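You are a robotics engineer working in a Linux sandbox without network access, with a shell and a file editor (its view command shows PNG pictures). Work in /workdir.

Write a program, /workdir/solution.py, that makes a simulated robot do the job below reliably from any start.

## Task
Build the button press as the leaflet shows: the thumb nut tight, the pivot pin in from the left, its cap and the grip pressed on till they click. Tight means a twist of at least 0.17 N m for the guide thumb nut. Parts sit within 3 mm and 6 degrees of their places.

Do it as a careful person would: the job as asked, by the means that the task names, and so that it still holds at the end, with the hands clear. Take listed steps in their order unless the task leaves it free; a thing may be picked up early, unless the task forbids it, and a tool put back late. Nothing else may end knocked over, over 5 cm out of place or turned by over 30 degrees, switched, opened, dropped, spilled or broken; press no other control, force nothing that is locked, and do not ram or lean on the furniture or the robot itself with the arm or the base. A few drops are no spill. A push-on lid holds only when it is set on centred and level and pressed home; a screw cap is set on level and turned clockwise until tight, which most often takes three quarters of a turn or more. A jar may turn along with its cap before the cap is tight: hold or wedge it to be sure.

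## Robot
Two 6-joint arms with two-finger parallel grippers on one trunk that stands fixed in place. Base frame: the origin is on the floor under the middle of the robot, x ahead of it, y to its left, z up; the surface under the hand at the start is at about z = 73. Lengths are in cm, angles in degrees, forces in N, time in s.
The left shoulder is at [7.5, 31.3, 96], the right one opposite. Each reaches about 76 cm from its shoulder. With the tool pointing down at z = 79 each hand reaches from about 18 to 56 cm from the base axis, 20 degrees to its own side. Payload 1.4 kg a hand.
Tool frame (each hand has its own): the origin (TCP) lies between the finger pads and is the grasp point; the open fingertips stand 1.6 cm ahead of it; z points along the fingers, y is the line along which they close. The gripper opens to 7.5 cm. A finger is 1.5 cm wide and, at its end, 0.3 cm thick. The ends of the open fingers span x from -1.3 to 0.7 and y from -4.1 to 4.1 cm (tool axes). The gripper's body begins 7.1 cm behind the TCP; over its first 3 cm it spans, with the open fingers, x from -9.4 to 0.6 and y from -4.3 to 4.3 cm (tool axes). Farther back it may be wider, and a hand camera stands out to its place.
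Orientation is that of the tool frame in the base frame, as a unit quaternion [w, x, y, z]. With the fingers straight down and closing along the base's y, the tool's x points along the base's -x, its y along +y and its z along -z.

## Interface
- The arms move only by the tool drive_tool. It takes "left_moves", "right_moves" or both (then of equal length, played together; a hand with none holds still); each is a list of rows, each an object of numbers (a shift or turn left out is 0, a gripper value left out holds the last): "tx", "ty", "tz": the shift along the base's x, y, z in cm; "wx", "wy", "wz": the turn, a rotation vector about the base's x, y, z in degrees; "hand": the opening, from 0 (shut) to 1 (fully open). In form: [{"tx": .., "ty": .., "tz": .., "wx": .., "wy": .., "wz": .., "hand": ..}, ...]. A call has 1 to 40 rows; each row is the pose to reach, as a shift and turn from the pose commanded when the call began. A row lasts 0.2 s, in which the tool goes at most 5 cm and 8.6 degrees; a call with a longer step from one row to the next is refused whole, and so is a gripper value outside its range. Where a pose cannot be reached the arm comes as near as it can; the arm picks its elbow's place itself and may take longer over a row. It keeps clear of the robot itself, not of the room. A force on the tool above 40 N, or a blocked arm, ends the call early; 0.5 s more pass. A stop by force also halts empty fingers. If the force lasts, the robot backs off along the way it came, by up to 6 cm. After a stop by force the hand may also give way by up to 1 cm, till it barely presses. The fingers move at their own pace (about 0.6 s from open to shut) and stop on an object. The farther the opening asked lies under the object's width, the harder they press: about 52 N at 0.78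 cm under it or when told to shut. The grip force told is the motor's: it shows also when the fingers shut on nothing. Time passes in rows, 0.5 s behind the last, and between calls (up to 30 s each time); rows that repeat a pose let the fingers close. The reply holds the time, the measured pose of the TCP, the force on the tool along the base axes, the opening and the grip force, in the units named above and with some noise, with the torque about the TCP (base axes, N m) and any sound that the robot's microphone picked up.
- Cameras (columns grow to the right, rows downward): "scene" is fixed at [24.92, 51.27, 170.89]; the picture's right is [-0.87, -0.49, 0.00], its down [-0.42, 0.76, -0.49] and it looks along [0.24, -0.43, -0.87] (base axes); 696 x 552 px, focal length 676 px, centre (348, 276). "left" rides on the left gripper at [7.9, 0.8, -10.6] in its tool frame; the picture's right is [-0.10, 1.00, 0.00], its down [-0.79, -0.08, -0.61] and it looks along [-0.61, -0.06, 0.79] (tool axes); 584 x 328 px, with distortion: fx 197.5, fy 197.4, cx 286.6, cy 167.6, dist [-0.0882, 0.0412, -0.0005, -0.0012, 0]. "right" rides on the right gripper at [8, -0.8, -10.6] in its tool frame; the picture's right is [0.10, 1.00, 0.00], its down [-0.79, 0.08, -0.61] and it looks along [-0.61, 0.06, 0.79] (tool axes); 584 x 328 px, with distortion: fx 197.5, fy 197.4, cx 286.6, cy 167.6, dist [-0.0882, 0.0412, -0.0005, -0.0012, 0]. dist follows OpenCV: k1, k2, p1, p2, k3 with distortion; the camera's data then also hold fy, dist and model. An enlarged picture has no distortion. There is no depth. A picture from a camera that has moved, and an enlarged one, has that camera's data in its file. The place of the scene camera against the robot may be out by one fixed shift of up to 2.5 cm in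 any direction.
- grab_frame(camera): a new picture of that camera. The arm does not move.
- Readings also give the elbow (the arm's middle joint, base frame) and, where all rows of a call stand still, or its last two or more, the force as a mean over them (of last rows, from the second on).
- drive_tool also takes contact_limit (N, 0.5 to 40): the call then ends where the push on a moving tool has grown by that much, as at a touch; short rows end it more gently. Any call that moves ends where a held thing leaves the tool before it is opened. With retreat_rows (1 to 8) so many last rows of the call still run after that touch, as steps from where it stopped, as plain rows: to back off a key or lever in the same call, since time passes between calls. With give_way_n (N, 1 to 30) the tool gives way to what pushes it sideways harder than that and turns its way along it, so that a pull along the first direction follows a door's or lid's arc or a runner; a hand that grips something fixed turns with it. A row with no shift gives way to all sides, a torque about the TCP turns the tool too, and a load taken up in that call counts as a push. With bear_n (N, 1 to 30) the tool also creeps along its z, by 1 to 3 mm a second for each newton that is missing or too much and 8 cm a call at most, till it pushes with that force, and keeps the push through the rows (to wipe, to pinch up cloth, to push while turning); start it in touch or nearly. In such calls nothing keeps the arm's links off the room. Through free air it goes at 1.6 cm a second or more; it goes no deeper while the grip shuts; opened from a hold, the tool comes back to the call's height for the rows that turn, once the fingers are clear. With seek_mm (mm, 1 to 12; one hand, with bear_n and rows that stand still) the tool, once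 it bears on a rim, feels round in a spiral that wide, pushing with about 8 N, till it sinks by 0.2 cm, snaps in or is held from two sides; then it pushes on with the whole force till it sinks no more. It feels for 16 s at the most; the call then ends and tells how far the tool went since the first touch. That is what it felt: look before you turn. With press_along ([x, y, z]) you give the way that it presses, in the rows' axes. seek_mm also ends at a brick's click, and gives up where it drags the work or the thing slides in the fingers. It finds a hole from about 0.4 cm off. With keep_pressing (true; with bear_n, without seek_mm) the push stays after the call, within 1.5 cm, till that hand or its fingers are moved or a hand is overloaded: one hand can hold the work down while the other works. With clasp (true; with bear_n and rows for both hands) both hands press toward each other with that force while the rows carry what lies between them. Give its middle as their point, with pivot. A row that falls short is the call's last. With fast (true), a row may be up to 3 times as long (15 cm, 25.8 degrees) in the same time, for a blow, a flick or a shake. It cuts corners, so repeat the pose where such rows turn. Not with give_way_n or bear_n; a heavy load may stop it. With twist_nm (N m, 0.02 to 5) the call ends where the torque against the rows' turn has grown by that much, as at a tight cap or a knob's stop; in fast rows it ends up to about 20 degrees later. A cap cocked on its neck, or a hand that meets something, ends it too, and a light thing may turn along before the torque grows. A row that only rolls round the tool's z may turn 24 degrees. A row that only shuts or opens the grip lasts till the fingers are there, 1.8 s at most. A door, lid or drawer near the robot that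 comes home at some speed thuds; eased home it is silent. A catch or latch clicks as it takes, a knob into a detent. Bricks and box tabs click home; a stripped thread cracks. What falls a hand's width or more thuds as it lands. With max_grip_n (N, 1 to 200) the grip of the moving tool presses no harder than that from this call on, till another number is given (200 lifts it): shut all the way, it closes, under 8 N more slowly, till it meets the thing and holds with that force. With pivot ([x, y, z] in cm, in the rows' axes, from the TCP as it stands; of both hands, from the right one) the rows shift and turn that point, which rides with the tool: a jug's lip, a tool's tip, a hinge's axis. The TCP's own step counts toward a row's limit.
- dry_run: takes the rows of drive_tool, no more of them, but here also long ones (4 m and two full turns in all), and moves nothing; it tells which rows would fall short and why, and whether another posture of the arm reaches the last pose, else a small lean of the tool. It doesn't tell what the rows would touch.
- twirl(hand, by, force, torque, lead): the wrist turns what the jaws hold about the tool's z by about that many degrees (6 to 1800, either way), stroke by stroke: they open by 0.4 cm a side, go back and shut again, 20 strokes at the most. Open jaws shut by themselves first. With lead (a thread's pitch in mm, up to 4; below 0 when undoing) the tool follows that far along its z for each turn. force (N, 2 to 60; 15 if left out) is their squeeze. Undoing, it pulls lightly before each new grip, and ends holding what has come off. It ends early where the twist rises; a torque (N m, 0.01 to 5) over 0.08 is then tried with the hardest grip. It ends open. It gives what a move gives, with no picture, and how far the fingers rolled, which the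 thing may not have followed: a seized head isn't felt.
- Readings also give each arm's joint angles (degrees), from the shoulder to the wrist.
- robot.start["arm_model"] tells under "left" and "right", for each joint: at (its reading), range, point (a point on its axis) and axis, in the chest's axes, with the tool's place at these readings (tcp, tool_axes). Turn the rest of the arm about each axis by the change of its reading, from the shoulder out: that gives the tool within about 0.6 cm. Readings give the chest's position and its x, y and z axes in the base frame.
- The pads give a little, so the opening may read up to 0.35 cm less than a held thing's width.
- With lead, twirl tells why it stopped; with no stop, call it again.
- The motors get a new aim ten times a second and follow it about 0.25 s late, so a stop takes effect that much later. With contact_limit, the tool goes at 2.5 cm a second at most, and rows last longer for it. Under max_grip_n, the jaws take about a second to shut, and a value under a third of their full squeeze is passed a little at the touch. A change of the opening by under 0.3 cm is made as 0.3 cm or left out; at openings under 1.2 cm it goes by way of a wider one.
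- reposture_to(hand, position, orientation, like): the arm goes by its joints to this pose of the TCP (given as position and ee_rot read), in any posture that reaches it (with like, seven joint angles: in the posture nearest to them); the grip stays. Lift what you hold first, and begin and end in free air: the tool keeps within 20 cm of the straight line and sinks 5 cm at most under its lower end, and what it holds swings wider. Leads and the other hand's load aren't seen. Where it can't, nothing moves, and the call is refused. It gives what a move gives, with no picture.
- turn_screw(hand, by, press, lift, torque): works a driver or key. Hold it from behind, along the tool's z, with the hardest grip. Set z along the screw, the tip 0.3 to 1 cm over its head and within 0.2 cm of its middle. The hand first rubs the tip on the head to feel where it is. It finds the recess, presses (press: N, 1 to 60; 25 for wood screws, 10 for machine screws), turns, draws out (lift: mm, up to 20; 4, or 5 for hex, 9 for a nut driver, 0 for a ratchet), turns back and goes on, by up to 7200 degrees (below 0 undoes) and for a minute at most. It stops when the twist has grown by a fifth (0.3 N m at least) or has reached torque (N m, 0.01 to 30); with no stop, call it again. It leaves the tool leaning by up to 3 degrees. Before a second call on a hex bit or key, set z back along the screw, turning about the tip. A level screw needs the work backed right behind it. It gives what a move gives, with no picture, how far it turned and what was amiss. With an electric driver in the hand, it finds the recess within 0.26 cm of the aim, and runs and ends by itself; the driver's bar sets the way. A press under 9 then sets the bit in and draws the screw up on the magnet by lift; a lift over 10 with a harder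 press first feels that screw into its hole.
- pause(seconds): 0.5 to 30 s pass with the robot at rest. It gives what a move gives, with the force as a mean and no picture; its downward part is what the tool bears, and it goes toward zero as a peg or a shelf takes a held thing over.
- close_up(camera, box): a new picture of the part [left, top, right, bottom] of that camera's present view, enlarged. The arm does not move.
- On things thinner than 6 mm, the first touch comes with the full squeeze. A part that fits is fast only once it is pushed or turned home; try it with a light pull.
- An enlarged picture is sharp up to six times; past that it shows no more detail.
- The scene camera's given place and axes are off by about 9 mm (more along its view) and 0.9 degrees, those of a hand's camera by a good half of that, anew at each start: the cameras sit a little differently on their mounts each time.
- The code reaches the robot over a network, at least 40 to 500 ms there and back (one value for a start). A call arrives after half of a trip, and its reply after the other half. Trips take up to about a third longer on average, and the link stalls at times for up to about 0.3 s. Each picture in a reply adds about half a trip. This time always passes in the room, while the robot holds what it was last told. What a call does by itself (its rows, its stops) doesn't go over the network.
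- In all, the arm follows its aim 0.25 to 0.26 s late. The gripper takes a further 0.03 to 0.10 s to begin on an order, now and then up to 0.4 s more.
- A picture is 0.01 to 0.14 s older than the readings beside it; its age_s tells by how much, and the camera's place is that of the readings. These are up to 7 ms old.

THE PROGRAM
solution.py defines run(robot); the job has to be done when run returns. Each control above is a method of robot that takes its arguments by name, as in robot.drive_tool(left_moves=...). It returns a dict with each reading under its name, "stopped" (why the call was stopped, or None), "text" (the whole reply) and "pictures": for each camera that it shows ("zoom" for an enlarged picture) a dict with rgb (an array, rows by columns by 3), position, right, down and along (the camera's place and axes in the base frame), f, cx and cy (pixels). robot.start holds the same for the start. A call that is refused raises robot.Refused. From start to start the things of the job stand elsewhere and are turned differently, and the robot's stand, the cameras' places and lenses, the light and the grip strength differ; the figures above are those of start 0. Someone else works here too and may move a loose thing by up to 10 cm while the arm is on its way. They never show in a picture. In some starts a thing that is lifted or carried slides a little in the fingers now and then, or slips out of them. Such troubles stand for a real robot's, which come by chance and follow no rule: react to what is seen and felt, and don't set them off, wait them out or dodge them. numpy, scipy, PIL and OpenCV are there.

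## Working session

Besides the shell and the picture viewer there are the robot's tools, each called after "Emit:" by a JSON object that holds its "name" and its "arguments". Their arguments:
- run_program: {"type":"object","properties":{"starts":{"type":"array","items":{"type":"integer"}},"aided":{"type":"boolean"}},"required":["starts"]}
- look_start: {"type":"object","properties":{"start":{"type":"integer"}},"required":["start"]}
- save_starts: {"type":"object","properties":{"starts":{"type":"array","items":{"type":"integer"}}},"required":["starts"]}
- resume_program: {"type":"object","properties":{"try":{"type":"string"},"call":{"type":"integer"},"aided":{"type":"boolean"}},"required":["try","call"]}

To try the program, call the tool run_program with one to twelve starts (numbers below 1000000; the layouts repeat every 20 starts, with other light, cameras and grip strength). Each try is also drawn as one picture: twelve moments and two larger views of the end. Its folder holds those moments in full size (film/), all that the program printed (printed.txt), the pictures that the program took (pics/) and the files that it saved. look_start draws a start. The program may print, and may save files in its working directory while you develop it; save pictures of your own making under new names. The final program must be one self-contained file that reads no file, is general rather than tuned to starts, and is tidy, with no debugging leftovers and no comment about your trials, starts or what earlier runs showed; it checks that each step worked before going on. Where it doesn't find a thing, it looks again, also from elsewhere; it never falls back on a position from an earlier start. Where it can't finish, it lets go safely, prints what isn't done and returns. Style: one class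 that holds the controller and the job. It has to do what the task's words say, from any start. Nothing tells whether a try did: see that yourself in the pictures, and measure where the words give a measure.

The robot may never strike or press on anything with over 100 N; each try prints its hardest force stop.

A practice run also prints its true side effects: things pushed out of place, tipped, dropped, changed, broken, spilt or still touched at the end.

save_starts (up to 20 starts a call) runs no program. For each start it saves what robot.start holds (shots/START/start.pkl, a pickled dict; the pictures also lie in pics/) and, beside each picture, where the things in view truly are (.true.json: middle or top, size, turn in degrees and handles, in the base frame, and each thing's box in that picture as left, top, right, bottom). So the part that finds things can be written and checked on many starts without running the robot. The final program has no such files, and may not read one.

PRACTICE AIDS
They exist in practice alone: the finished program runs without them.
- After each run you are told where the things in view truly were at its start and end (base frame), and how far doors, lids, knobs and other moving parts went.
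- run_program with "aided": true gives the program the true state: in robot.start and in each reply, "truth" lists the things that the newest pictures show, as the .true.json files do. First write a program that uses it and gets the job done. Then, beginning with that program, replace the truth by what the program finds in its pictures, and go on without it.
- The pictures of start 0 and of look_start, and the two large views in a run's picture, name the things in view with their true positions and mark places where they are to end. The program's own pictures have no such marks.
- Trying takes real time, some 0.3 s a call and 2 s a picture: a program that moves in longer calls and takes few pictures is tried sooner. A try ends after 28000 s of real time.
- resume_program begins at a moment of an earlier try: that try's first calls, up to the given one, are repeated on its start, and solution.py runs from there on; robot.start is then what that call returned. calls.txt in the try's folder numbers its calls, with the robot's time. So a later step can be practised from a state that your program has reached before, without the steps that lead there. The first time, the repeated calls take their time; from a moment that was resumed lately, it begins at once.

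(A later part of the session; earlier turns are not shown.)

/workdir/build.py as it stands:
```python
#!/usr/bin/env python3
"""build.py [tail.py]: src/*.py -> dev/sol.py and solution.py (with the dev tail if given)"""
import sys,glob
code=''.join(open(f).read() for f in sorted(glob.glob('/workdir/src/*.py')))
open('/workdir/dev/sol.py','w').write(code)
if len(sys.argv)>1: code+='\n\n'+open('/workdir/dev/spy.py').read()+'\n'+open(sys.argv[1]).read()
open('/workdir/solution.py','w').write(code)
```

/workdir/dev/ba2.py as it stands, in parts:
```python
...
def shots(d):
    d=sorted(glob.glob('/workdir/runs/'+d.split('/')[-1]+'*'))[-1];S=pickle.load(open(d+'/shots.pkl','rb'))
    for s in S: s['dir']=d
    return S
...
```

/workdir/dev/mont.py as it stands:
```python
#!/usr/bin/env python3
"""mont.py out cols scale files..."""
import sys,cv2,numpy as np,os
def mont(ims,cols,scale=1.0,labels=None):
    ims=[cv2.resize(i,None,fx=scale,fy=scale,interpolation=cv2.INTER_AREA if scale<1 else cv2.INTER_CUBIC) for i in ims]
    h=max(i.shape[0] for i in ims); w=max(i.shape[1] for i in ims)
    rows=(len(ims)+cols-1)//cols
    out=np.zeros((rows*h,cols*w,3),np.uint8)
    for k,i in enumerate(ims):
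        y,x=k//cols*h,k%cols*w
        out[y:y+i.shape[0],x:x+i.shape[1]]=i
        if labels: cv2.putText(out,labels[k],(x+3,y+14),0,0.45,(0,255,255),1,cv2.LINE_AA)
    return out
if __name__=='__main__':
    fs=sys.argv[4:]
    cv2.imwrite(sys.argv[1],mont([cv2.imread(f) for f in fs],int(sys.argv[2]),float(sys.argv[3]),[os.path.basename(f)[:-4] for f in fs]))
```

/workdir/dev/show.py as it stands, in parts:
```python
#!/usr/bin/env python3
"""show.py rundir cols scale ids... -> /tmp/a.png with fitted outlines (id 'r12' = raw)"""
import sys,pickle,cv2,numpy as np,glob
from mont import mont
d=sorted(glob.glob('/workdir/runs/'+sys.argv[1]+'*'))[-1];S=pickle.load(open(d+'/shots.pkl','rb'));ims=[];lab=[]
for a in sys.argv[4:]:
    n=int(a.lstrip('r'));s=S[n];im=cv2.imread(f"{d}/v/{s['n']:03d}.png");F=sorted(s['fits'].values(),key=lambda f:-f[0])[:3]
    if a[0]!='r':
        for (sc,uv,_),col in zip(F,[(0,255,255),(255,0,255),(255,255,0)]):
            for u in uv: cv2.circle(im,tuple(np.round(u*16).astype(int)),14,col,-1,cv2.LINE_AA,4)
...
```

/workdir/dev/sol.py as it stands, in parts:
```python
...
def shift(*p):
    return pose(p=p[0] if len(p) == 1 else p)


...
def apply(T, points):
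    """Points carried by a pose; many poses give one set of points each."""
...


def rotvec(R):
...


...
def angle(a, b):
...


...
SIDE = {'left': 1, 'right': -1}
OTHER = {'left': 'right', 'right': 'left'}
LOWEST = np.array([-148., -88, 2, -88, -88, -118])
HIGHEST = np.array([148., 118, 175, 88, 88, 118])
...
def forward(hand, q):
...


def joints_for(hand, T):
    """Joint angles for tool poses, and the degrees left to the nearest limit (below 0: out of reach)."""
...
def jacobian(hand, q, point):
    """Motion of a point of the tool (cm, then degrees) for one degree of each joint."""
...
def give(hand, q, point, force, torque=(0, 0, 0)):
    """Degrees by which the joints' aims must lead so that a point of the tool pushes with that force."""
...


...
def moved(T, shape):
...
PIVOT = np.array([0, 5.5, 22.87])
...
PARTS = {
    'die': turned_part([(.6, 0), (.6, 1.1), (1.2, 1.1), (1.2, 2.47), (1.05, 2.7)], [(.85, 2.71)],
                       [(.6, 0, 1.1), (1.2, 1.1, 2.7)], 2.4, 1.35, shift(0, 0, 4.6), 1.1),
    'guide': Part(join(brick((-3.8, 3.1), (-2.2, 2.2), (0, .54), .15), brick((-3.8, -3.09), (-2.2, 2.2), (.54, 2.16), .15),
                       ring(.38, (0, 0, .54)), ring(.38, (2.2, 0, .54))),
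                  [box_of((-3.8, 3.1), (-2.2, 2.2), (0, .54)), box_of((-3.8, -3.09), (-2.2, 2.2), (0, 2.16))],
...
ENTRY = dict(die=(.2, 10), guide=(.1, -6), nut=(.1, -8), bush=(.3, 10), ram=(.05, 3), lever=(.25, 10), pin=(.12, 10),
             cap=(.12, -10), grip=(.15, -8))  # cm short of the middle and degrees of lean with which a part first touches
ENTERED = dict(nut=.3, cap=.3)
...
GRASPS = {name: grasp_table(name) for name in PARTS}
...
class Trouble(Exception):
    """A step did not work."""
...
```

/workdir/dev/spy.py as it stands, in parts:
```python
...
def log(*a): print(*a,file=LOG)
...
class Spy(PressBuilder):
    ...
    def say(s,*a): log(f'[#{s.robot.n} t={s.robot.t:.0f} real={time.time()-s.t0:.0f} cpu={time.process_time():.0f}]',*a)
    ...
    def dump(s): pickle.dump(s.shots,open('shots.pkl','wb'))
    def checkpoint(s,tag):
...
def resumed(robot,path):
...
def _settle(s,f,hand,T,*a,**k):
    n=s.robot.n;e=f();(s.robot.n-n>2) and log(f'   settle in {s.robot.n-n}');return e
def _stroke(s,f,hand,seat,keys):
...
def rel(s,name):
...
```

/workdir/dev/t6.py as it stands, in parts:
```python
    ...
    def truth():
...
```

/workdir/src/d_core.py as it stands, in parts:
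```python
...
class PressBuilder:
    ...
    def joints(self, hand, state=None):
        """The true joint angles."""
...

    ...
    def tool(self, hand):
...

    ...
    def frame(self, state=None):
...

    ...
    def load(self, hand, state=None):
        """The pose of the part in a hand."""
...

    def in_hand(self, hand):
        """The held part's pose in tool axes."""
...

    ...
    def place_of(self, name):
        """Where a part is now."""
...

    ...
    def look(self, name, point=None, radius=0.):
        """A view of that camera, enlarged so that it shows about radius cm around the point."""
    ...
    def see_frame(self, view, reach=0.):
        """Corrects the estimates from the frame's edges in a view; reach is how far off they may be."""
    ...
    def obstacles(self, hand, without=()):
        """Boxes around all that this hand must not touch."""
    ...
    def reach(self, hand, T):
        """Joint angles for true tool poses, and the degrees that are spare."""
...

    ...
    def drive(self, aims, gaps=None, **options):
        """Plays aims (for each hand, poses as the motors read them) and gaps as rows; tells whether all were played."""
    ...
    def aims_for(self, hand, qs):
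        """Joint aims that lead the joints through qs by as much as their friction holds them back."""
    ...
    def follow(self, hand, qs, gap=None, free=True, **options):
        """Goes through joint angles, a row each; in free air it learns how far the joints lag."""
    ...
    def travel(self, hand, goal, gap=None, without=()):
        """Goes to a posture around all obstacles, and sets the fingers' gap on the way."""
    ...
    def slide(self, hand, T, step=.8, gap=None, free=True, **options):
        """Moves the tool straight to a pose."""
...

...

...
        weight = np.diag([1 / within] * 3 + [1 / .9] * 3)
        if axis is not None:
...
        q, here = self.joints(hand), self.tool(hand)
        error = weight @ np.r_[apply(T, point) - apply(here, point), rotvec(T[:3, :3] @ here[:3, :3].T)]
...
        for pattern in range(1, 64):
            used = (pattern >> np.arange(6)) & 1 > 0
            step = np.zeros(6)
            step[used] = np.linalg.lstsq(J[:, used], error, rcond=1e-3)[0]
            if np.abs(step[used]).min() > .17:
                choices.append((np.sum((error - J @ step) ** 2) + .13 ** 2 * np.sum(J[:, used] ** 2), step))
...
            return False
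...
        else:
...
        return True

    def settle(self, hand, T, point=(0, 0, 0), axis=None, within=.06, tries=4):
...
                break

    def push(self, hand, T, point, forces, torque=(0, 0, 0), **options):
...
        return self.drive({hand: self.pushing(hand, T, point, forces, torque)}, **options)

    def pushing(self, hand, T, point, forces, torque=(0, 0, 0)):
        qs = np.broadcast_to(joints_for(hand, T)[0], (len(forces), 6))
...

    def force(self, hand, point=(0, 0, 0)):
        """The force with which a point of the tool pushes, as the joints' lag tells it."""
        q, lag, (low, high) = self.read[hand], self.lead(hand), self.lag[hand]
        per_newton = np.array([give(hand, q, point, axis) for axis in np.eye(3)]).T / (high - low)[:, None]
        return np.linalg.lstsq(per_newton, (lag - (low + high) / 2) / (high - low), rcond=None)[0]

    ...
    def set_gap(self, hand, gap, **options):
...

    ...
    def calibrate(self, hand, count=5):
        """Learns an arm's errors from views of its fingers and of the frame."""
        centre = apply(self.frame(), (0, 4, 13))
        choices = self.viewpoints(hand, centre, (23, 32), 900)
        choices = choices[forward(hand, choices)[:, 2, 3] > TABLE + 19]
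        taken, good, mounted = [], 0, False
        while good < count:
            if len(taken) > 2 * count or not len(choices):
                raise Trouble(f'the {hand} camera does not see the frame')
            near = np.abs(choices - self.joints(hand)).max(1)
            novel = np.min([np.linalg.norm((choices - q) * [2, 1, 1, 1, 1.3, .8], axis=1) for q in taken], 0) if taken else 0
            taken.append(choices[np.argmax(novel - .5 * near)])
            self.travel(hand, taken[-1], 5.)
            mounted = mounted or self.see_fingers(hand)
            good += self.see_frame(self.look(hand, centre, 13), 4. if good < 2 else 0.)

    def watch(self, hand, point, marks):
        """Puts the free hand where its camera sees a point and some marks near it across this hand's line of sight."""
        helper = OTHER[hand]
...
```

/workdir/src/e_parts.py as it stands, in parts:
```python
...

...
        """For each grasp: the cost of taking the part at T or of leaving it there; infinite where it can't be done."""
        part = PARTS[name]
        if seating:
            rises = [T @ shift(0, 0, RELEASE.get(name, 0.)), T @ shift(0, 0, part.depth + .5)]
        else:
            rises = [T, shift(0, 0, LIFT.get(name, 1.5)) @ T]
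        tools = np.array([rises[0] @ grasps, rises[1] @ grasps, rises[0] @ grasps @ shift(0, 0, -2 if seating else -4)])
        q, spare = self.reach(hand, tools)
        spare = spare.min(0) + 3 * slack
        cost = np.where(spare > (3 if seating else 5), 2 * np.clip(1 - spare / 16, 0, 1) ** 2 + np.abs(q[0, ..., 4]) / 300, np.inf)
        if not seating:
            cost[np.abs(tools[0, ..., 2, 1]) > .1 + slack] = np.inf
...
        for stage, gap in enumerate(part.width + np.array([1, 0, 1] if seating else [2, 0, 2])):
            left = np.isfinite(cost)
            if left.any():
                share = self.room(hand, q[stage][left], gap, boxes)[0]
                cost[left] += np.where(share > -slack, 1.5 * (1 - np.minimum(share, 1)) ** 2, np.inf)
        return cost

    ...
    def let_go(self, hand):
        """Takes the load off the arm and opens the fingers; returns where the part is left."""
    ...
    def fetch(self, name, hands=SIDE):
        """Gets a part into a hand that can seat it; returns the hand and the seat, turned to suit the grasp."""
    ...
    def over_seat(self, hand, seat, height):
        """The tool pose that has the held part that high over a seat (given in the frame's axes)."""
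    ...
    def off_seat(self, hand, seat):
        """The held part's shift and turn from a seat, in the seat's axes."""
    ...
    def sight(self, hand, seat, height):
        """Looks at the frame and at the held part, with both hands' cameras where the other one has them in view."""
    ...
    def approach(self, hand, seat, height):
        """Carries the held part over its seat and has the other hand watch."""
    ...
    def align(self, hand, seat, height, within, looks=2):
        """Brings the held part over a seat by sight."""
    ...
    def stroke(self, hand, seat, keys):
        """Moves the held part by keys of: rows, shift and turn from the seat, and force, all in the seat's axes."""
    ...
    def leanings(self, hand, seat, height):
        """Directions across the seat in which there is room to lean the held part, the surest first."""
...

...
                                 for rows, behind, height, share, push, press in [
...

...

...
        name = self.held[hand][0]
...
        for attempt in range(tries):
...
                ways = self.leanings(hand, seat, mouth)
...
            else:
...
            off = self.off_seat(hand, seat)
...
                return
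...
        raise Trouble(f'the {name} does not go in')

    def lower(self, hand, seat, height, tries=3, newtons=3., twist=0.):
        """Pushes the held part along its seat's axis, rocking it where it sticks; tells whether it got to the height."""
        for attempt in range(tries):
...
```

```bash
cd /workdir; python - <<'EOF'
import re
p='src/d_core.py';s=open(p).read()
a=s.index("    def settle(self");b=s.index("    def force(self")
s=s[:a]+'''    def correct(self, hand, T, point, axis=None, within=.06, force=None):
        """One small step that takes a point of the tool to where the pose T has it; False if it is there already.

        Joints stick below a fifth of a degree, so only those with more to do are moved."""
        weight = np.diag([1 / within] * 3 + [1 / .9] * 3)
        if axis is not None:
            weight[:3, :3] -= .6 * np.outer(axis, axis) / within
        q, here = self.joints(hand), self.tool(hand)
        error = weight @ np.r_[apply(T, point) - apply(here, point), rotvec(T[:3, :3] @ here[:3, :3].T)]
        J, choices = weight @ jacobian(hand, q, point), []
        for pattern in range(1, 64):
            used = (pattern >> np.arange(6)) & 1 > 0
            step = np.zeros(6)
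            step[used] = np.linalg.lstsq(J[:, used], error, rcond=1e-3)[0]
            if np.abs(step[used]).min() > .17:
                choices.append((np.sum((error - J @ step) ** 2) + .13 ** 2 * np.sum(J[:, used] ** 2), step))
        if not choices or np.linalg.norm(error.reshape(2, 3), axis=1).max() < 1:
            return False
        q = q + min(choices, key=lambda choice: choice[0])[1]
        if force is None:
            self.follow(hand, q[None])
        else:
            self.push(hand, forward(hand, q), point, [force])
        return True

    def settle(self, hand, T, point=(0, 0, 0), axis=None, within=.06, tries=4):
        """Corrects the tool till a point of it is where the pose T has it; along axis it may be further off."""
        for _ in range(tries):
            if not self.correct(hand, T, point, axis, within):
                break

    def push(self, hand, T, point, forces, torque=(0, 0, 0), **options):
        """Aims at the tool poses T while a point of the tool pushes with the forces, a row each."""
        return self.drive({hand: self.pushing(hand, T, point, forces, torque)}, **options)

    def pushing(self, hand, T, point, forces, torque=(0, 0, 0)):
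        qs = np.broadcast_to(joints_for(hand, T)[0], (len(forces), 6))
        leads = [give(hand, q, point, force, torque) for q, force in zip(qs, forces)]
        return forward(hand, np.clip(self.aims_for(hand, qs)[0] + leads, LOWEST - 1, HIGHEST + 1))

'''+s[b:]
s=s.replace("13), 4. if good < 2 else 0.)\n\n\n","13), 4. if good < 2 else 0.)\n\n")
open(p,'w').write(s)

p='src/e_parts.py';s=open(p).read()
s=s.replace('''    def costs(self, hand, name, T, grasps, seating, slack=0.):''','''    def costs(self, hand, name, T, grasps, seating, slack=0., without=('arm',)):''').replace("boxes = self.obstacles(hand, [name, 'arm'])\n        for stage","boxes = self.obstacles(hand, [name, *without])\n        for stage")
a=s.index("    def enter(self")
s=s[:a]+'''    def lean_in(self, hand, seat, mouth, way):
        """Leaning, the held part dips into its seat's mouth, is pushed against the wall and comes upright."""
        back, lean = ENTRY[self.held[hand][0]]
        self.stroke(hand, seat, [np.r_[rows, (mouth + height) * Z - way * back * behind, np.cross(Z, way) * lean * share, way * push - press * Z]
                                 for rows, behind, height, share, push, press in [
                                     (3, 1, .5, 1, 0, 0), (4, 1, 0, 1, 0, 3), (1, 1, 0, 1, 0, 4), (4, 0, -.1, 1, 1.8, 4),
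                                     (1, 0, -.1, 1, 1.8, 4), (6, 0, -.1, -.2, 1, 4), (2, 0, -.2, 0, 0, 3)]])

    def rock(self, hand, seat, newtons=4., twist=0.):
        """Wobbles the held part about its leading end while it is pushed along its seat's axis."""
        height = self.off_seat(hand, seat)[2] - .1
        keys = [np.r_[1, 0, 0, height, 2.5 * np.cos(a), 2.5 * np.sin(a), twist * np.sin(a / 2), 0, 0, -newtons]
                for a in np.arange(12) * np.pi / 3]
        return self.stroke(hand, seat, keys + [np.r_[2, 0, 0, height, 0, 0, 0, 0, 0, -newtons]])

    def enter(self, hand, seat, mouth, tries=9):
        """Feels the held part into its seat's mouth: straight at first, and leaning if that fails."""
        name = self.held[hand][0]
        deep = mouth - ENTERED.get(name, .4)
        for attempt in range(tries):
            self.align(hand, seat, mouth + .3, .06)
            if attempt and attempt % 2 == 0:
                ways = self.leanings(hand, seat, mouth)
                self.lean_in(hand, seat, mouth, ways[(attempt // 2 - 1) % len(ways)])
            else:
                aim, axis = seat @ shift(self.random.normal(size=3) * [.1, .1, 0] * (attempt > 1)), (self.frame() @ seat)[:3, 2]
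                self.correct(hand, self.over_seat(hand, aim, mouth - .15), self.in_hand(hand)[:3, 3], axis, force=-axis)
            off = self.off_seat(hand, seat)
            for least in (-.2, .1, .2):
                if deep < off[2] < mouth - least and np.hypot(*off[:2]) < .6:
                    off = self.rock(hand, seat, twist=3 * (name == 'guide'))
            if off[2] <= deep and np.hypot(*off[:2]) < .45:
                return
            self.slide(hand, self.over_seat(hand, seat @ shift(off[:3] * [1, 1, 0]), mouth + .7), .4, free=False)
        raise Trouble(f'the {name} does not go in')

    def lower(self, hand, seat, height, tries=3, newtons=3., twist=0.):
        """Pushes the held part along its seat's axis, rocking it where it sticks; tells whether it got to the height."""
        for attempt in range(tries):
            off = self.rock(hand, seat, newtons + attempt, twist) if attempt else self.off_seat(hand, seat)
            key = np.r_[off[:2] * .5, height, 0, 0, 0, 0, 0, -newtons]
            if off[2] > height + .12:
                off = self.stroke(hand, seat, [np.r_[3 + int(1.5 * (off[2] - height)), key], np.r_[2, key]])
            if off[2] < height + .15:
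                break
        return off[2] < height + .3

    def brace(self, hand, name):
        """Closes a hand on a seated part, clear of the other arm."""
        T, grasps = self.place_of(name), GRASPS[name].reshape(-1, 4, 4)
        cost = self.costs(hand, name, T, grasps, True, .3, ()) + np.abs(angle(grasps[:, :3, 2], -Z) - 20) / 60
        if not np.isfinite(cost.min()):
            raise Trouble(f'the {hand} hand cannot hold the {name}')
        grasp = grasps[cost.argmin()]
        self.travel(hand, self.reach(hand, T @ grasp @ shift(0, 0, -2))[0], PARTS[name].width + 1.4)
        self.see_frame(self.look(hand, T[:3, 3], 10))
        self.slide(hand, self.place_of(name) @ grasp, .7)
        self.settle(hand, self.place_of(name) @ grasp, within=.12)
        self.set_gap(hand, 0, max_grip_n=200)
        return abs(self.gap[hand] - PARTS[name].width) < .45
'''
open(p,'w').write(s)
p='dev/spy.py';s=open(p).read()
s=s.replace("log(f'   settle {e:.3f} in {s.robot.n-n}');return e","log(f'   settle in {s.robot.n-n}');return e")
open(p,'w').write(s)
EOF
cat > dev/t10.py <<'EOF'
def press(s,h,seat,name,levels):
    o=OTHER[h];To=s.tool(o);axis=(s.frame()@seat)[:3,2];last=0;F0=s.frame()
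    for F in levels:
        off=s.off_seat(h,seat);P=s.in_hand(h);f=np.outer(np.r_[np.linspace(last,F,5)[1:],F],axis);last=F
        ok=s.drive({h:s.pushing(h,s.over_seat(h,seat,off[2]-.1),P[:3,3],-f),o:s.pushing(o,To,(0,0,.8),f)})
        s.look('scene',apply(s.frame()@seat,(0,0,0)),8)
        s.say('press',F,s.off_seat(h,seat),'helper',s.frame()[:3,:3].T@(s.tool(o)[:3,3]-To[:3,3]),s.force(h,P[:3,3]).round(1),s.force(o).round(1),'lead',[np.linalg.norm(s.aim[k][:3,3]-forward(k,s.read[k])[:3,3]).round(1) for k in (h,o)],rel(s,name)[:2],s.robot.truth['press frame'].get('tilt'))
        if not ok or 'click' in s.reply['text'] or s.clicked: break
    f=np.outer(np.linspace(last,0,6)[1:],axis)
    s.drive({h:s.pushing(h,s.tool(h),P[:3,3],-f),o:s.pushing(o,To,(0,0,.8),f)})
_note=Spy.note
def note(s,r):
    if 'click' in r.get('text',''): s.clicked=True
    return _note(s,r)
Spy.note=note
def cap(s):
    h,seat=s.fetch('cap',['right']);s.approach(h,seat,1.1);s.align(h,seat,1.6,.1);s.say('brace',s.brace('left','pin'));s.seat=seat;s.checkpoint('braced')
    s.enter(h,seat,1.1);s.checkpoint('cap_entered');s.clicked=False
    press(s,h,seat,'cap',range(6,40,3));s.sight(h,seat,1);s.say(s.off_seat(h,seat));s.let_go(h);s.seated['cap']=PARTS['cap'].seat;s.set_gap('left',3.4)
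    for k in SIDE: s.slide(k,s.tool(k)@shift(0,0,-2.5),.6)
    s.look('right',apply(s.frame(),PIVOT),5);s.say(rel(s,'cap'),rel(s,'pin'));s.checkpoint('cap')
def grip(s):
    h,seat=s.fetch('grip');s.say('tilt',angle(s.in_hand(h)[:3,2],-Z));s.approach(h,seat,4);s.enter(h,seat,4);s.seat=seat;s.checkpoint('grip_entered')
    s.lower(h,seat,0,1);s.say('brace',s.brace(OTHER[h],'lever'));s.checkpoint('grip_braced');s.clicked=False
    press(s,h,seat,'grip',range(6,40,3));s.sight(h,seat,1);s.say(s.off_seat(h,seat));s.let_go(h);s.seated['grip']=PARTS['grip'].seat;s.set_gap(OTHER[h],3.4)
    for k in SIDE: s.slide(k,s.tool(k)@shift(0,0,-2.5),.6)
    s.look('scene');s.say(rel(s,'grip'));s.checkpoint('grip')
def run(robot):
    s=resumed(robot,'/workdir/runs/026_start3/cp/pin_in.pkl');h='left'
    try:
        s.let_go(h);s.seated['pin']=PARTS['pin'].seat;s.slide(h,s.tool(h)@shift(0,0,-2.5),.6);s.checkpoint('pin')
        cap(s);grip(s)
    finally: s.dump()
EOF
python build.py dev/t10.py
```

```text
(no output)
```

Emit:
{"name": "resume_program", "arguments": {"try": "026_start3", "call": 361, "aided": true}}

```text
start 3: the program crashed; ended at 530 s after 97 calls; force stops 0; side effects: none; picture: runs/028_start3/film.png
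truly, at the start (base frame, cm): press frame middle [49.3, -12.7, 85.1], turned -87.0 degrees; lower die middle [45.3, 7.1, 76.4], turned -87.0 degrees; guide bush middle [34.0, 21.4, 74.8], turned -100.0 degrees; return spring middle [29.9, -4.2, 74.2], turned 41.0 degrees; press ram middle [52.9, 21.7, 78.0], turned 144.0 degrees; press lever middle [34.8, -25.6, 74.0], turned -2.0 degrees; pivot pin middle [45.1, 12.6, 77.0], turned -87.0 degrees; edge guide middle [39.9, -54.3, 74.1], turned -12.0 degrees; pivot cap middle [49.3, -30.1, 73.8], turned 38.0 degrees; lever grip middle [56.9, -38.7, 74.4], turned 19.0 degrees; guide thumb nut middle [32.7, -42.9, 73.9], turned -13.0 degrees; pink coat button middle [56.2, 48.2, 74.2], turned 146.0 degrees; die block middle [45.1, 12.6, 74.6], turned -87.0 degrees; blue coat button middle [56.3, 52.5, 74.2], turned -82.0 degrees; black coat button middle [60.5, 48.1, 74.2], turned 12.0 degrees; teal coat button middle [60.3, 52.4, 74.2], turned -28.0 degrees
truly, at the end (base frame, cm): press frame middle [49.3, -12.7, 85.1], turned -87.0 degrees; lower die middle [45.3, 7.1, 76.4], turned -87.0 degrees; guide bush middle [44.9, -11.1, 89.5], turned -102.0 degrees; return spring middle [44.9, -11.1, 92.5], turned -3.0 degrees; press ram middle [44.9, -11.1, 89.7], turned 104.0 degrees; press lever middle [42.9, -11.4, 95.7], turned -87.0 degrees; pivot pin middle [50.5, -10.8, 95.7], turned 2.0 degrees; edge guide middle [45.2, -17.5, 79.8], turned -87.0 degrees; pivot cap middle [50.6, -14.0, 95.7], turned 2.0 degrees; lever grip middle [56.9, -38.7, 74.4], turned 19.0 degrees; guide thumb nut middle [34.9, -44.4, 74.3], turned 53.0 degrees; die block middle [45.1, 12.6, 74.6], turned -87.0 degrees; leaflet middle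 [77.5, 7.7, 86.3], turned -99.0 degrees
Traceback (most recent call last):
  File "solution.py", line 1660, in run
    cap(s);grip(s)
           ~~~~^^^
  File "solution.py", line 1651, in grip
    h,seat=s.fetch('grip');s.say('tilt',angle(s.in_hand(h)[:3,2],-Z));s.approach(h,seat,4);s.enter(h,seat,4);s.seat=seat;s.checkpoint('grip_entered')
           ~~~~~~~^^^^^^^^
  File "solution.py", line 1412, in fetch
    raise Trouble(f'the {name} could not be taken')
<run_path>.Trouble: the grip could not be taken
```

```bash
cd /workdir; cat runs/028_start3/log.txt
```

```text
[#364 t=444 real=3 cpu=1] CHECKPOINT pin call 364
[#364 t=444 real=4 cpu=1] plan cap right 20 None
   v0 cap loose True 0.64 [ 0.39  0.19 -0.12]
   v1 cap loose True 0.53 [ 0.03 -0.05 -0.09]
   v2 right held True 0.65 [-0.01  0.07 -0.  ] [-0.   -0.06  0.07]
[#373 t=453 real=11 cpu=1] take right cap True gap 1.87 [ -0.  39. 103.  19.  -0.  -0.]
   v3 right frame ok 0.71 [ 0.06 -0.04 -0.   -0.01  0.   -0.05]
   v4 right held True 0.55 [0.   0.01 0.01] [-0.    0.22 -0.02]
   v5 left frame ok 0.52 [ 0.01  0.   -0.   -0.   -0.   -0.01]
   v6 left held True 0.63 [ 0.08 -0.01  0.12] [ 0.   -0.04  0.01]
   v7 right frame ok 0.72 [ 0.01 -0.01  0.01  0.01 -0.01 -0.01]
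   v8 right held True 0.57 [-0.01 -0.   -0.02] [-0.06  0.1  -0.  ]
   v9 left frame ok 0.51 [ 0.01  0.   -0.   -0.   -0.   -0.01]
   v10 left held True 0.66 [ 0.01 -0.    0.01] [ 0.    0.04 -0.01]
   v11 left frame ok 0.58 [-0.01 -0.01 -0.01 -0.   -0.01  0.02]
   settle in 4
[#396 t=477 real=39 cpu=3] brace True
[#396 t=477 real=39 cpu=3] CHECKPOINT braced call 396
   v12 right frame ok 0.70 [ 0.02 -0.01  0.    0.   -0.   -0.01]
   v13 right held True 0.55 [-0.  0. -0.] [ 0.    0.04 -0.01]
   v14 left frame ok 0.57 [ 0.01  0.    0.    0.01  0.   -0.01]
   v15 left held False 0.00 [0. 0. 0.] [0. 0. 0.]
   settle in 4
   #406 rock [ 0.05 -0.05  0.98] -> [ 0.18 -0.18  0.08 -0.99 -0.31  0.14] [-3.  -1.7  1.8]
[#406 t=485 real=58 cpu=3] CHECKPOINT cap_entered call 406
[#408 t=486 real=62 cpu=3] press 6 [ 0.06 -0.08 -0.02  0.15 -0.18 -0.14] helper [0.02 0.02 0.12] [-0.1  7.4  0.8] [-0.4 -5.4  0.4] lead [np.float64(2.1), np.float64(2.5)] (array([ 2.92,  5.59, 22.7 ]), 89) 0
[#410 t=488 real=67 cpu=3] press 9 [ 0.09 -0.14 -0.15 -0.36  0.04 -0.51] helper [ 0.07 -0.04  0.06] [ 1.1 10.8  0.5] [-0.8 -8.2  0.4] lead [np.float64(2.6), np.float64(3.7)] (array([ 2.92,  5.59, 22.7 ]), 89) 0
[#412 t=490 real=72 cpu=4] press 12 [-0.   -0.16 -0.29  0.02 -0.1   0.07] helper [ 0.08 -0.06  0.14] [ 0.2 13.5  0.9] [-1.4 -9.7  0.8] lead [np.float64(3.5), np.float64(5.1)] (array([ 2.92,  5.49, 22.7 ]), 89) 0
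[#414 t=492 real=77 cpu=4] press 15 [ 0.05 -0.14 -0.44 -0.03 -0.07 -0.93] helper [ 0.17 -0.13  0.09] [ 0.2 16.5  1. ] [  1.6 -15.5   0.1] lead [np.float64(4.1), np.float64(6.4)] (array([ 2.82,  5.6 , 22.7 ]), 89) 0
[#416 t=493 real=82 cpu=4] press 18 [ 0.   -0.24 -0.56  0.08  0.19 -0.32] helper [ 0.22 -0.22  0.12] [ 0.6 19.9  0.9] [  1.2 -17.3   0.6] lead [np.float64(5.1), np.float64(7.5)] (array([ 2.82,  5.6 , 22.7 ]), 90) 0
[#418 t=495 real=87 cpu=4] press 21 [ 0.06 -0.22 -0.65 -0.26 -0.06 -0.57] helper [ 0.28 -0.25  0.17] [ 3.4 24.  -0.3] [  0.5 -19.4   1. ] lead [np.float64(5.7), np.float64(8.8)] (array([ 2.82,  5.6 , 22.7 ]), 89) 0
[#420 t=497 real=92 cpu=4] press 24 [-0.01 -0.29 -0.77 -0.12  0.13 -0.29] helper [ 0.35 -0.33  0.19] [ 1.7 26.4  1. ] [ -0.6 -20.8   1.6] lead [np.float64(6.7), np.float64(10.0)] (array([ 2.82,  5.6 , 22.7 ]), 90) 0
[#422 t=498 real=98 cpu=4] press 27 [ 0.04 -0.31 -0.87 -0.44  0.1  -0.54] helper [ 0.47 -0.4   0.13] [ 4.6 30.7  0.2] [ -1.3 -22.8   1.6] lead [np.float64(7.2), np.float64(10.9)] (array([ 2.82,  5.6 , 22.7 ]), 89) 0
   ! #423 drive_tool stopped in row 5 (left hand): the arm was blocked; the commanded pose is now the measured one ['stopped in row 5 (left hand): the arm was blocked; the commanded pose is now the measured one']
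[#424 t=501 real=105 cpu=4] press 30 [ 0.12 -0.1  -0.2   0.67 -0.29 -0.06] helper [-0.14  0.05 -0.01] [ 0.1 -0.2 -0.2] [ 2.5 -3.4 -1. ] lead [np.float64(0.0), np.float64(0.0)] (array([ 2.82,  5.6 , 22.7 ]), 89) 0
   v25 right frame ok 0.72 [ 0.    0.    0.01 -0.   -0.01  0.01]
   v26 right held True 0.53 [-0.01  0.01  0.02] [0.08 0.26 0.02]
   v27 left frame ok 0.59 [ 0.01  0.    0.    0.01  0.   -0.01]
   v28 left held False 0.00 [0. 0. 0.] [0. 0. 0.]
[#429 t=503 real=114 cpu=4] [ 0.07  0.01 -0.    1.05  0.16 -0.63]
[#435 t=509 real=126 cpu=5] (array([ 3.12,  5.48, 22.7 ]), 91, 2.0) (array([-0.08,  5.55, 22.7 ]), 90, 2.0)
[#435 t=509 real=126 cpu=5] CHECKPOINT cap call 435
[#435 t=509 real=127 cpu=5] plan grip right 95 None
   v30 grip loose False 0.17 [0. 0. 0.]
[#438 t=517 real=132 cpu=5] take right grip False gap 4.16 [  1.  52.  76.  48. -11. 108.]
[#439 t=517 real=133 cpu=6] plan grip right 95 None
   v32 grip loose False 0.17 [0. 0. 0.]
[#441 t=519 real=134 cpu=6] take right grip False gap 4.16 [  1.  52.  76.  49. -10. 109.]
[#442 t=519 real=135 cpu=6] plan grip right 95 None
   v34 grip loose False 0.16 [0. 0. 0.]
[#444 t=521 real=137 cpu=7] take right grip False gap 4.16 [  0.  52.  75.  49. -10. 109.]
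[#445 t=521 real=137 cpu=7] plan grip right 95 None
   v36 grip loose False 0.18 [0. 0. 0.]
[#447 t=523 real=139 cpu=7] take right grip False gap 4.16 [  0.  52.  75.  49. -10. 109.]
[#448 t=523 real=140 cpu=8] plan grip right 95 None
   v38 grip loose False 0.16 [0. 0. 0.]
[#450 t=525 real=142 cpu=8] take right grip False gap 4.16 [  1.  53.  75.  50. -10. 109.]
[#451 t=525 real=142 cpu=8] plan grip right 95 None
   v40 grip loose False 0.17 [0. 0. 0.]
[#453 t=527 real=144 cpu=9] take right grip False gap 4.16 [  0.  53.  74.  50. -10. 109.]
[#454 t=527 real=145 cpu=9] plan grip right 95 None
   v42 grip loose False 0.12 [0. 0. 0.]
[#457 t=530 real=147 cpu=10] take right grip False gap 4.16 [  0.  53.  73.  50. -10. 109.]
```

```bash
cd /workdir; grep -rn "click\|heard" runs/028_start3/*.txt | head; grep -rn "heard" runs/*/log.txt | head -5; tail -5 runs/028_start3/calls.txt; cd dev; python show.py 028 3 0.85 r14 r16 r23 r24 r28 r29 r25 r26 30
```

```text
runs/020_start12/log.txt:153:   ! #324 drive_tool None ['heard: thud']
runs/020_start12/log.txt:154:   ! #325 drive_tool None ['heard: thud, thud, thud, thud']
runs/020_start8/log.txt:76:   ! #164 drive_tool None ['heard: thud']
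454 527.2 s close_up
455 528.6 s drive_tool
456 529.6 s drive_tool
457 529.6 s close_up
458 530.3 s close_up
```

View /tmp/a.png

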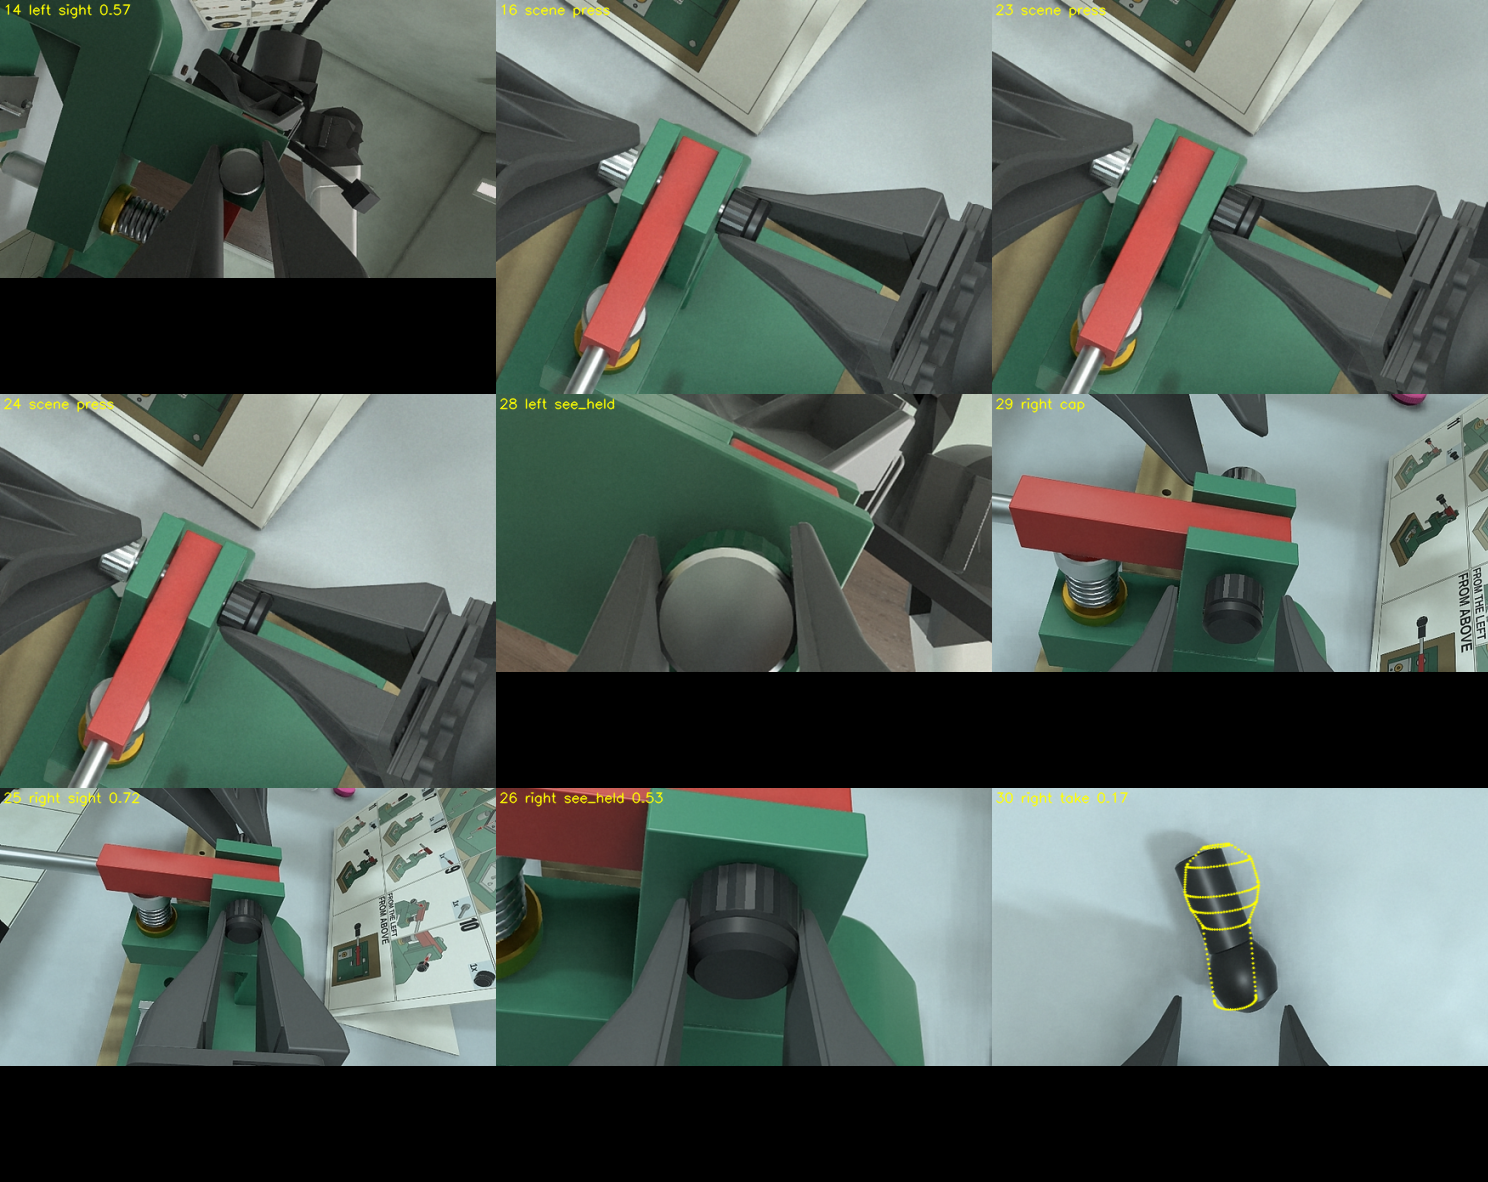

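```bash
cd /workdir; python - <<'EOF'
import cv2,pickle,numpy as np,sys
sys.path.insert(0,'dev')
S=pickle.load(open('runs/028_start3/shots.pkl','rb'))
ims=[]
for n in (16,19,23,24):
    im=cv2.imread(f'runs/028_start3/v/{n:03d}.png');ims.append(cv2.resize(im[170:390,120:420],None,fx=2.4,fy=2.4,interpolation=cv2.INTER_CUBIC))
cv2.imwrite('/tmp/a.png',np.vstack([np.hstack(ims[:2]),np.hstack(ims[2:])]))
for s in S[10:30]:
    t=s['truth'];print(s['n'],[t[k]['centre'] for k in ('pivot pin','pivot cap','press frame')],t['pivot pin']['size'],t['pivot cap']['size'])
EOF
```

```text
10 [[50.5, -10.8, 95.7], [50.7, -15.3, 95.6], [49.3, -12.7, 85.1]] [2.0, 2.0, 6.4] [2.0, 2.0, 1.7]
11 [[50.5, -10.8, 95.7], [50.8, -15.2, 96.0], [49.3, -12.7, 85.1]] [2.0, 2.0, 6.4] [2.0, 2.0, 1.7]
12 [[50.5, -10.8, 95.7], [50.8, -15.2, 96.0], [49.3, -12.7, 85.1]] [2.0, 2.0, 6.4] [2.0, 2.0, 1.7]
13 [[50.5, -10.8, 95.7], [50.8, -15.2, 96.0], [49.3, -12.7, 85.1]] [2.0, 2.0, 6.4] [2.0, 2.0, 1.7]
14 [[50.5, -10.8, 95.7], [50.8, -15.2, 96.0], [49.3, -12.7, 85.1]] [2.0, 2.0, 6.4] [2.0, 2.0, 1.7]
15 [[50.5, -10.8, 95.7], [50.8, -15.2, 96.0], [49.3, -12.7, 85.1]] [2.0, 2.0, 6.4] [2.0, 2.0, 1.7]
16 [[50.5, -10.8, 95.7], [50.7, -13.8, 95.7], [49.3, -12.7, 85.1]] [2.0, 2.0, 6.4] [2.0, 2.0, 1.7]
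17 [[50.5, -10.8, 95.7], [50.7, -13.8, 95.7], [49.3, -12.7, 85.1]] [2.0, 2.0, 6.4] [2.0, 2.0, 1.7]
18 [[50.5, -10.7, 95.7], [50.6, -13.8, 95.7], [49.3, -12.7, 85.1]] [2.0, 2.0, 6.4] [2.0, 2.0, 1.7]
19 [[50.5, -10.7, 95.7], [50.7, -13.7, 95.7], [49.3, -12.7, 85.1]] [2.0, 2.0, 6.4] [2.0, 2.0, 1.7]
20 [[50.5, -10.7, 95.7], [50.7, -13.7, 95.7], [49.3, -12.7, 85.1]] [2.0, 2.0, 6.4] [2.0, 2.0, 1.7]
21 [[50.5, -10.7, 95.7], [50.7, -13.7, 95.7], [49.3, -12.7, 85.1]] [2.0, 2.0, 6.4] [2.0, 2.0, 1.7]
22 [[50.5, -10.6, 95.7], [50.7, -13.7, 95.7], [49.3, -12.7, 85.1]] [2.0, 2.0, 6.4] [2.0, 2.0, 1.7]
23 [[50.5, -10.6, 95.7], [50.7, -13.7, 95.7], [49.3, -12.7, 85.1]] [2.0, 2.0, 6.4] [2.0, 2.0, 1.7]
24 [[50.5, -10.7, 95.7], [50.7, -13.7, 95.7], [49.3, -12.7, 85.1]] [2.0, 2.0, 6.4] [2.0, 2.0, 1.7]
25 [[50.5, -10.6, 95.7], [50.6, -13.7, 95.7], [49.3, -12.7, 85.1]] [2.0, 2.0, 6.4] [2.0, 2.0, 1.7]
26 [[50.5, -10.6, 95.7], [50.6, -13.7, 95.7], [49.3, -12.7, 85.1]] [2.0, 2.0, 6.4] [2.0, 2.0, 1.7]
27 [[50.5, -10.6, 95.7], [50.6, -13.7, 95.7], [49.3, -12.7, 85.1]] [2.0, 2.0, 6.4] [2.0, 2.0, 1.7]
28 [[50.5, -10.6, 95.7], [50.6, -13.7, 95.7], [49.3, -12.7, 85.1]] [2.0, 2.0, 6.4] [2.0, 2.0, 1.7]
29 [[50.5, -10.8, 95.7], [50.6, -14.0, 95.7], [49.3, -12.7, 85.1]] [2.0, 2.0, 6.4] [2.0, 2.0, 1.7]
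```

View /tmp/a.png

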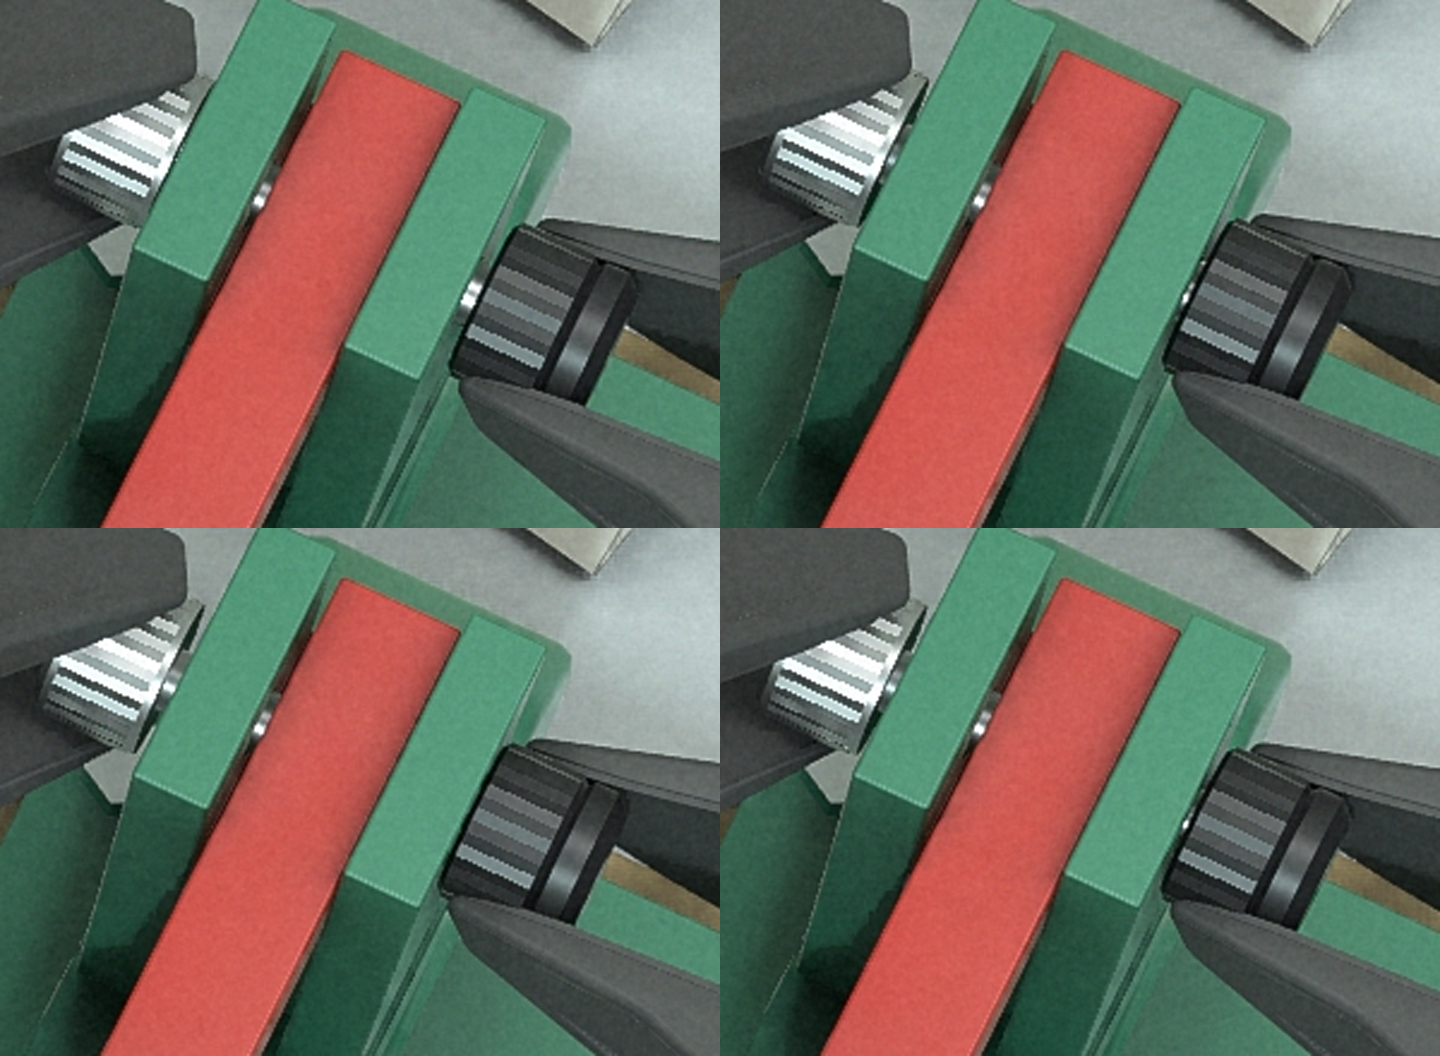

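```bash
cd /workdir; sed -i 's/^GY=0/GY=180/' dev/spy.py; cat >> dev/spy.py <<'EOF'
_note=PressBuilder.note
def note(s,r):
    if 'click' in r.get('text',''): s.clicked=True
    return _note(s,r)
Spy.note=note
EOF
cat > dev/t11.py <<'EOF'
def show(s,tag):
    s.look('scene',apply(s.frame(),PIVOT),6);a,b=rel(s,'cap')[0],rel(s,'pin')[0]
    s.say(tag,'cap',a[0].round(2),'pin',b[0].round(2),'d',(a-b)[0].round(2),'tilt',s.robot.truth['press frame'].get('tilt'),[(s.force(k).round(0),s.reply.get(k+'_ft_force'),np.linalg.norm(s.aim[k][:3,3]-forward(k,s.read[k])[:3,3]).round(1)) for k in SIDE])
def run(robot):
    s=resumed(robot,'/workdir/runs/028_start3/cp/cap_entered.pkl');h='right';o='left';seat=s.seat
    try:
        s.clicked=False;show(s,'start')
        for F in (15,22,30):
            mid=(s.tool(o)[:3,3]-s.tool(h)[:3,3])/2
            r=s.note(s.robot.drive_tool(left_moves=[{}]*5,right_moves=[{}]*5,bear_n=F,clasp=True,pivot=mid.tolist()))
            log(r['text'])
            show(s,f'clasp {F}')
            if s.clicked: break
    finally: s.dump()
EOF
python build.py dev/t11.py
```

```text
(no output)
```

Emit:
{"name": "resume_program", "arguments": {"try": "028_start3", "call": 406, "aided": true}}

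```text
start 3: the program ran to its end; ended at 490 s after 7 calls; force stops 1, the hardest at 40 N; side effects: press frame is still touched; press pivot is still touched; press pivot cap is still touched; picture: runs/029_start3/film.png
truly, at the start (base frame, cm): press frame middle [49.3, -12.7, 85.1], turned -87.0 degrees; lower die middle [45.3, 7.1, 76.4], turned -87.0 degrees; guide bush middle [34.0, 21.4, 74.8], turned -100.0 degrees; return spring middle [29.9, -4.2, 74.2], turned 41.0 degrees; press ram middle [52.9, 21.7, 78.0], turned 144.0 degrees; press lever middle [34.8, -25.6, 74.0], turned -2.0 degrees; pivot pin middle [45.1, 12.6, 77.0], turned -87.0 degrees; edge guide middle [39.9, -54.3, 74.1], turned -12.0 degrees; pivot cap middle [49.3, -30.1, 73.8], turned 38.0 degrees; lever grip middle [56.9, -38.7, 74.4], turned 19.0 degrees; guide thumb nut middle [32.7, -42.9, 73.9], turned -13.0 degrees; pink coat button middle [56.2, 48.2, 74.2], turned 146.0 degrees; die block middle [45.1, 12.6, 74.6], turned -87.0 degrees; blue coat button middle [56.3, 52.5, 74.2], turned -82.0 degrees; black coat button middle [60.5, 48.1, 74.2], turned 12.0 degrees; teal coat button middle [60.3, 52.4, 74.2], turned -28.0 degrees
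truly, at the end (base frame, cm): press frame middle [50.9, -11.6, 85.3], turned -97.0 degrees; lower die middle [45.3, 7.1, 76.4], turned -87.0 degrees; guide bush middle [46.9, -9.3, 89.9], turned -112.0 degrees; return spring middle [47.0, -9.3, 92.9], turned -12.0 degrees; press ram middle [46.9, -9.3, 90.1], turned 94.0 degrees; press lever middle [45.1, -9.2, 96.1], turned -97.0 degrees; pivot pin middle [52.7, -10.0, 95.9], turned -6.0 degrees; edge guide middle [45.9, -15.5, 80.2], turned -97.0 degrees; pivot cap middle [52.4, -13.4, 96.0], turned -2.0 degrees; lever grip middle [56.9, -38.7, 74.4], turned 19.0 degrees; die block middle [45.1, 12.6, 74.6], turned -87.0 degrees; leaflet middle [77.5, 7.7, 86.3], turned -99.0 degrees
```

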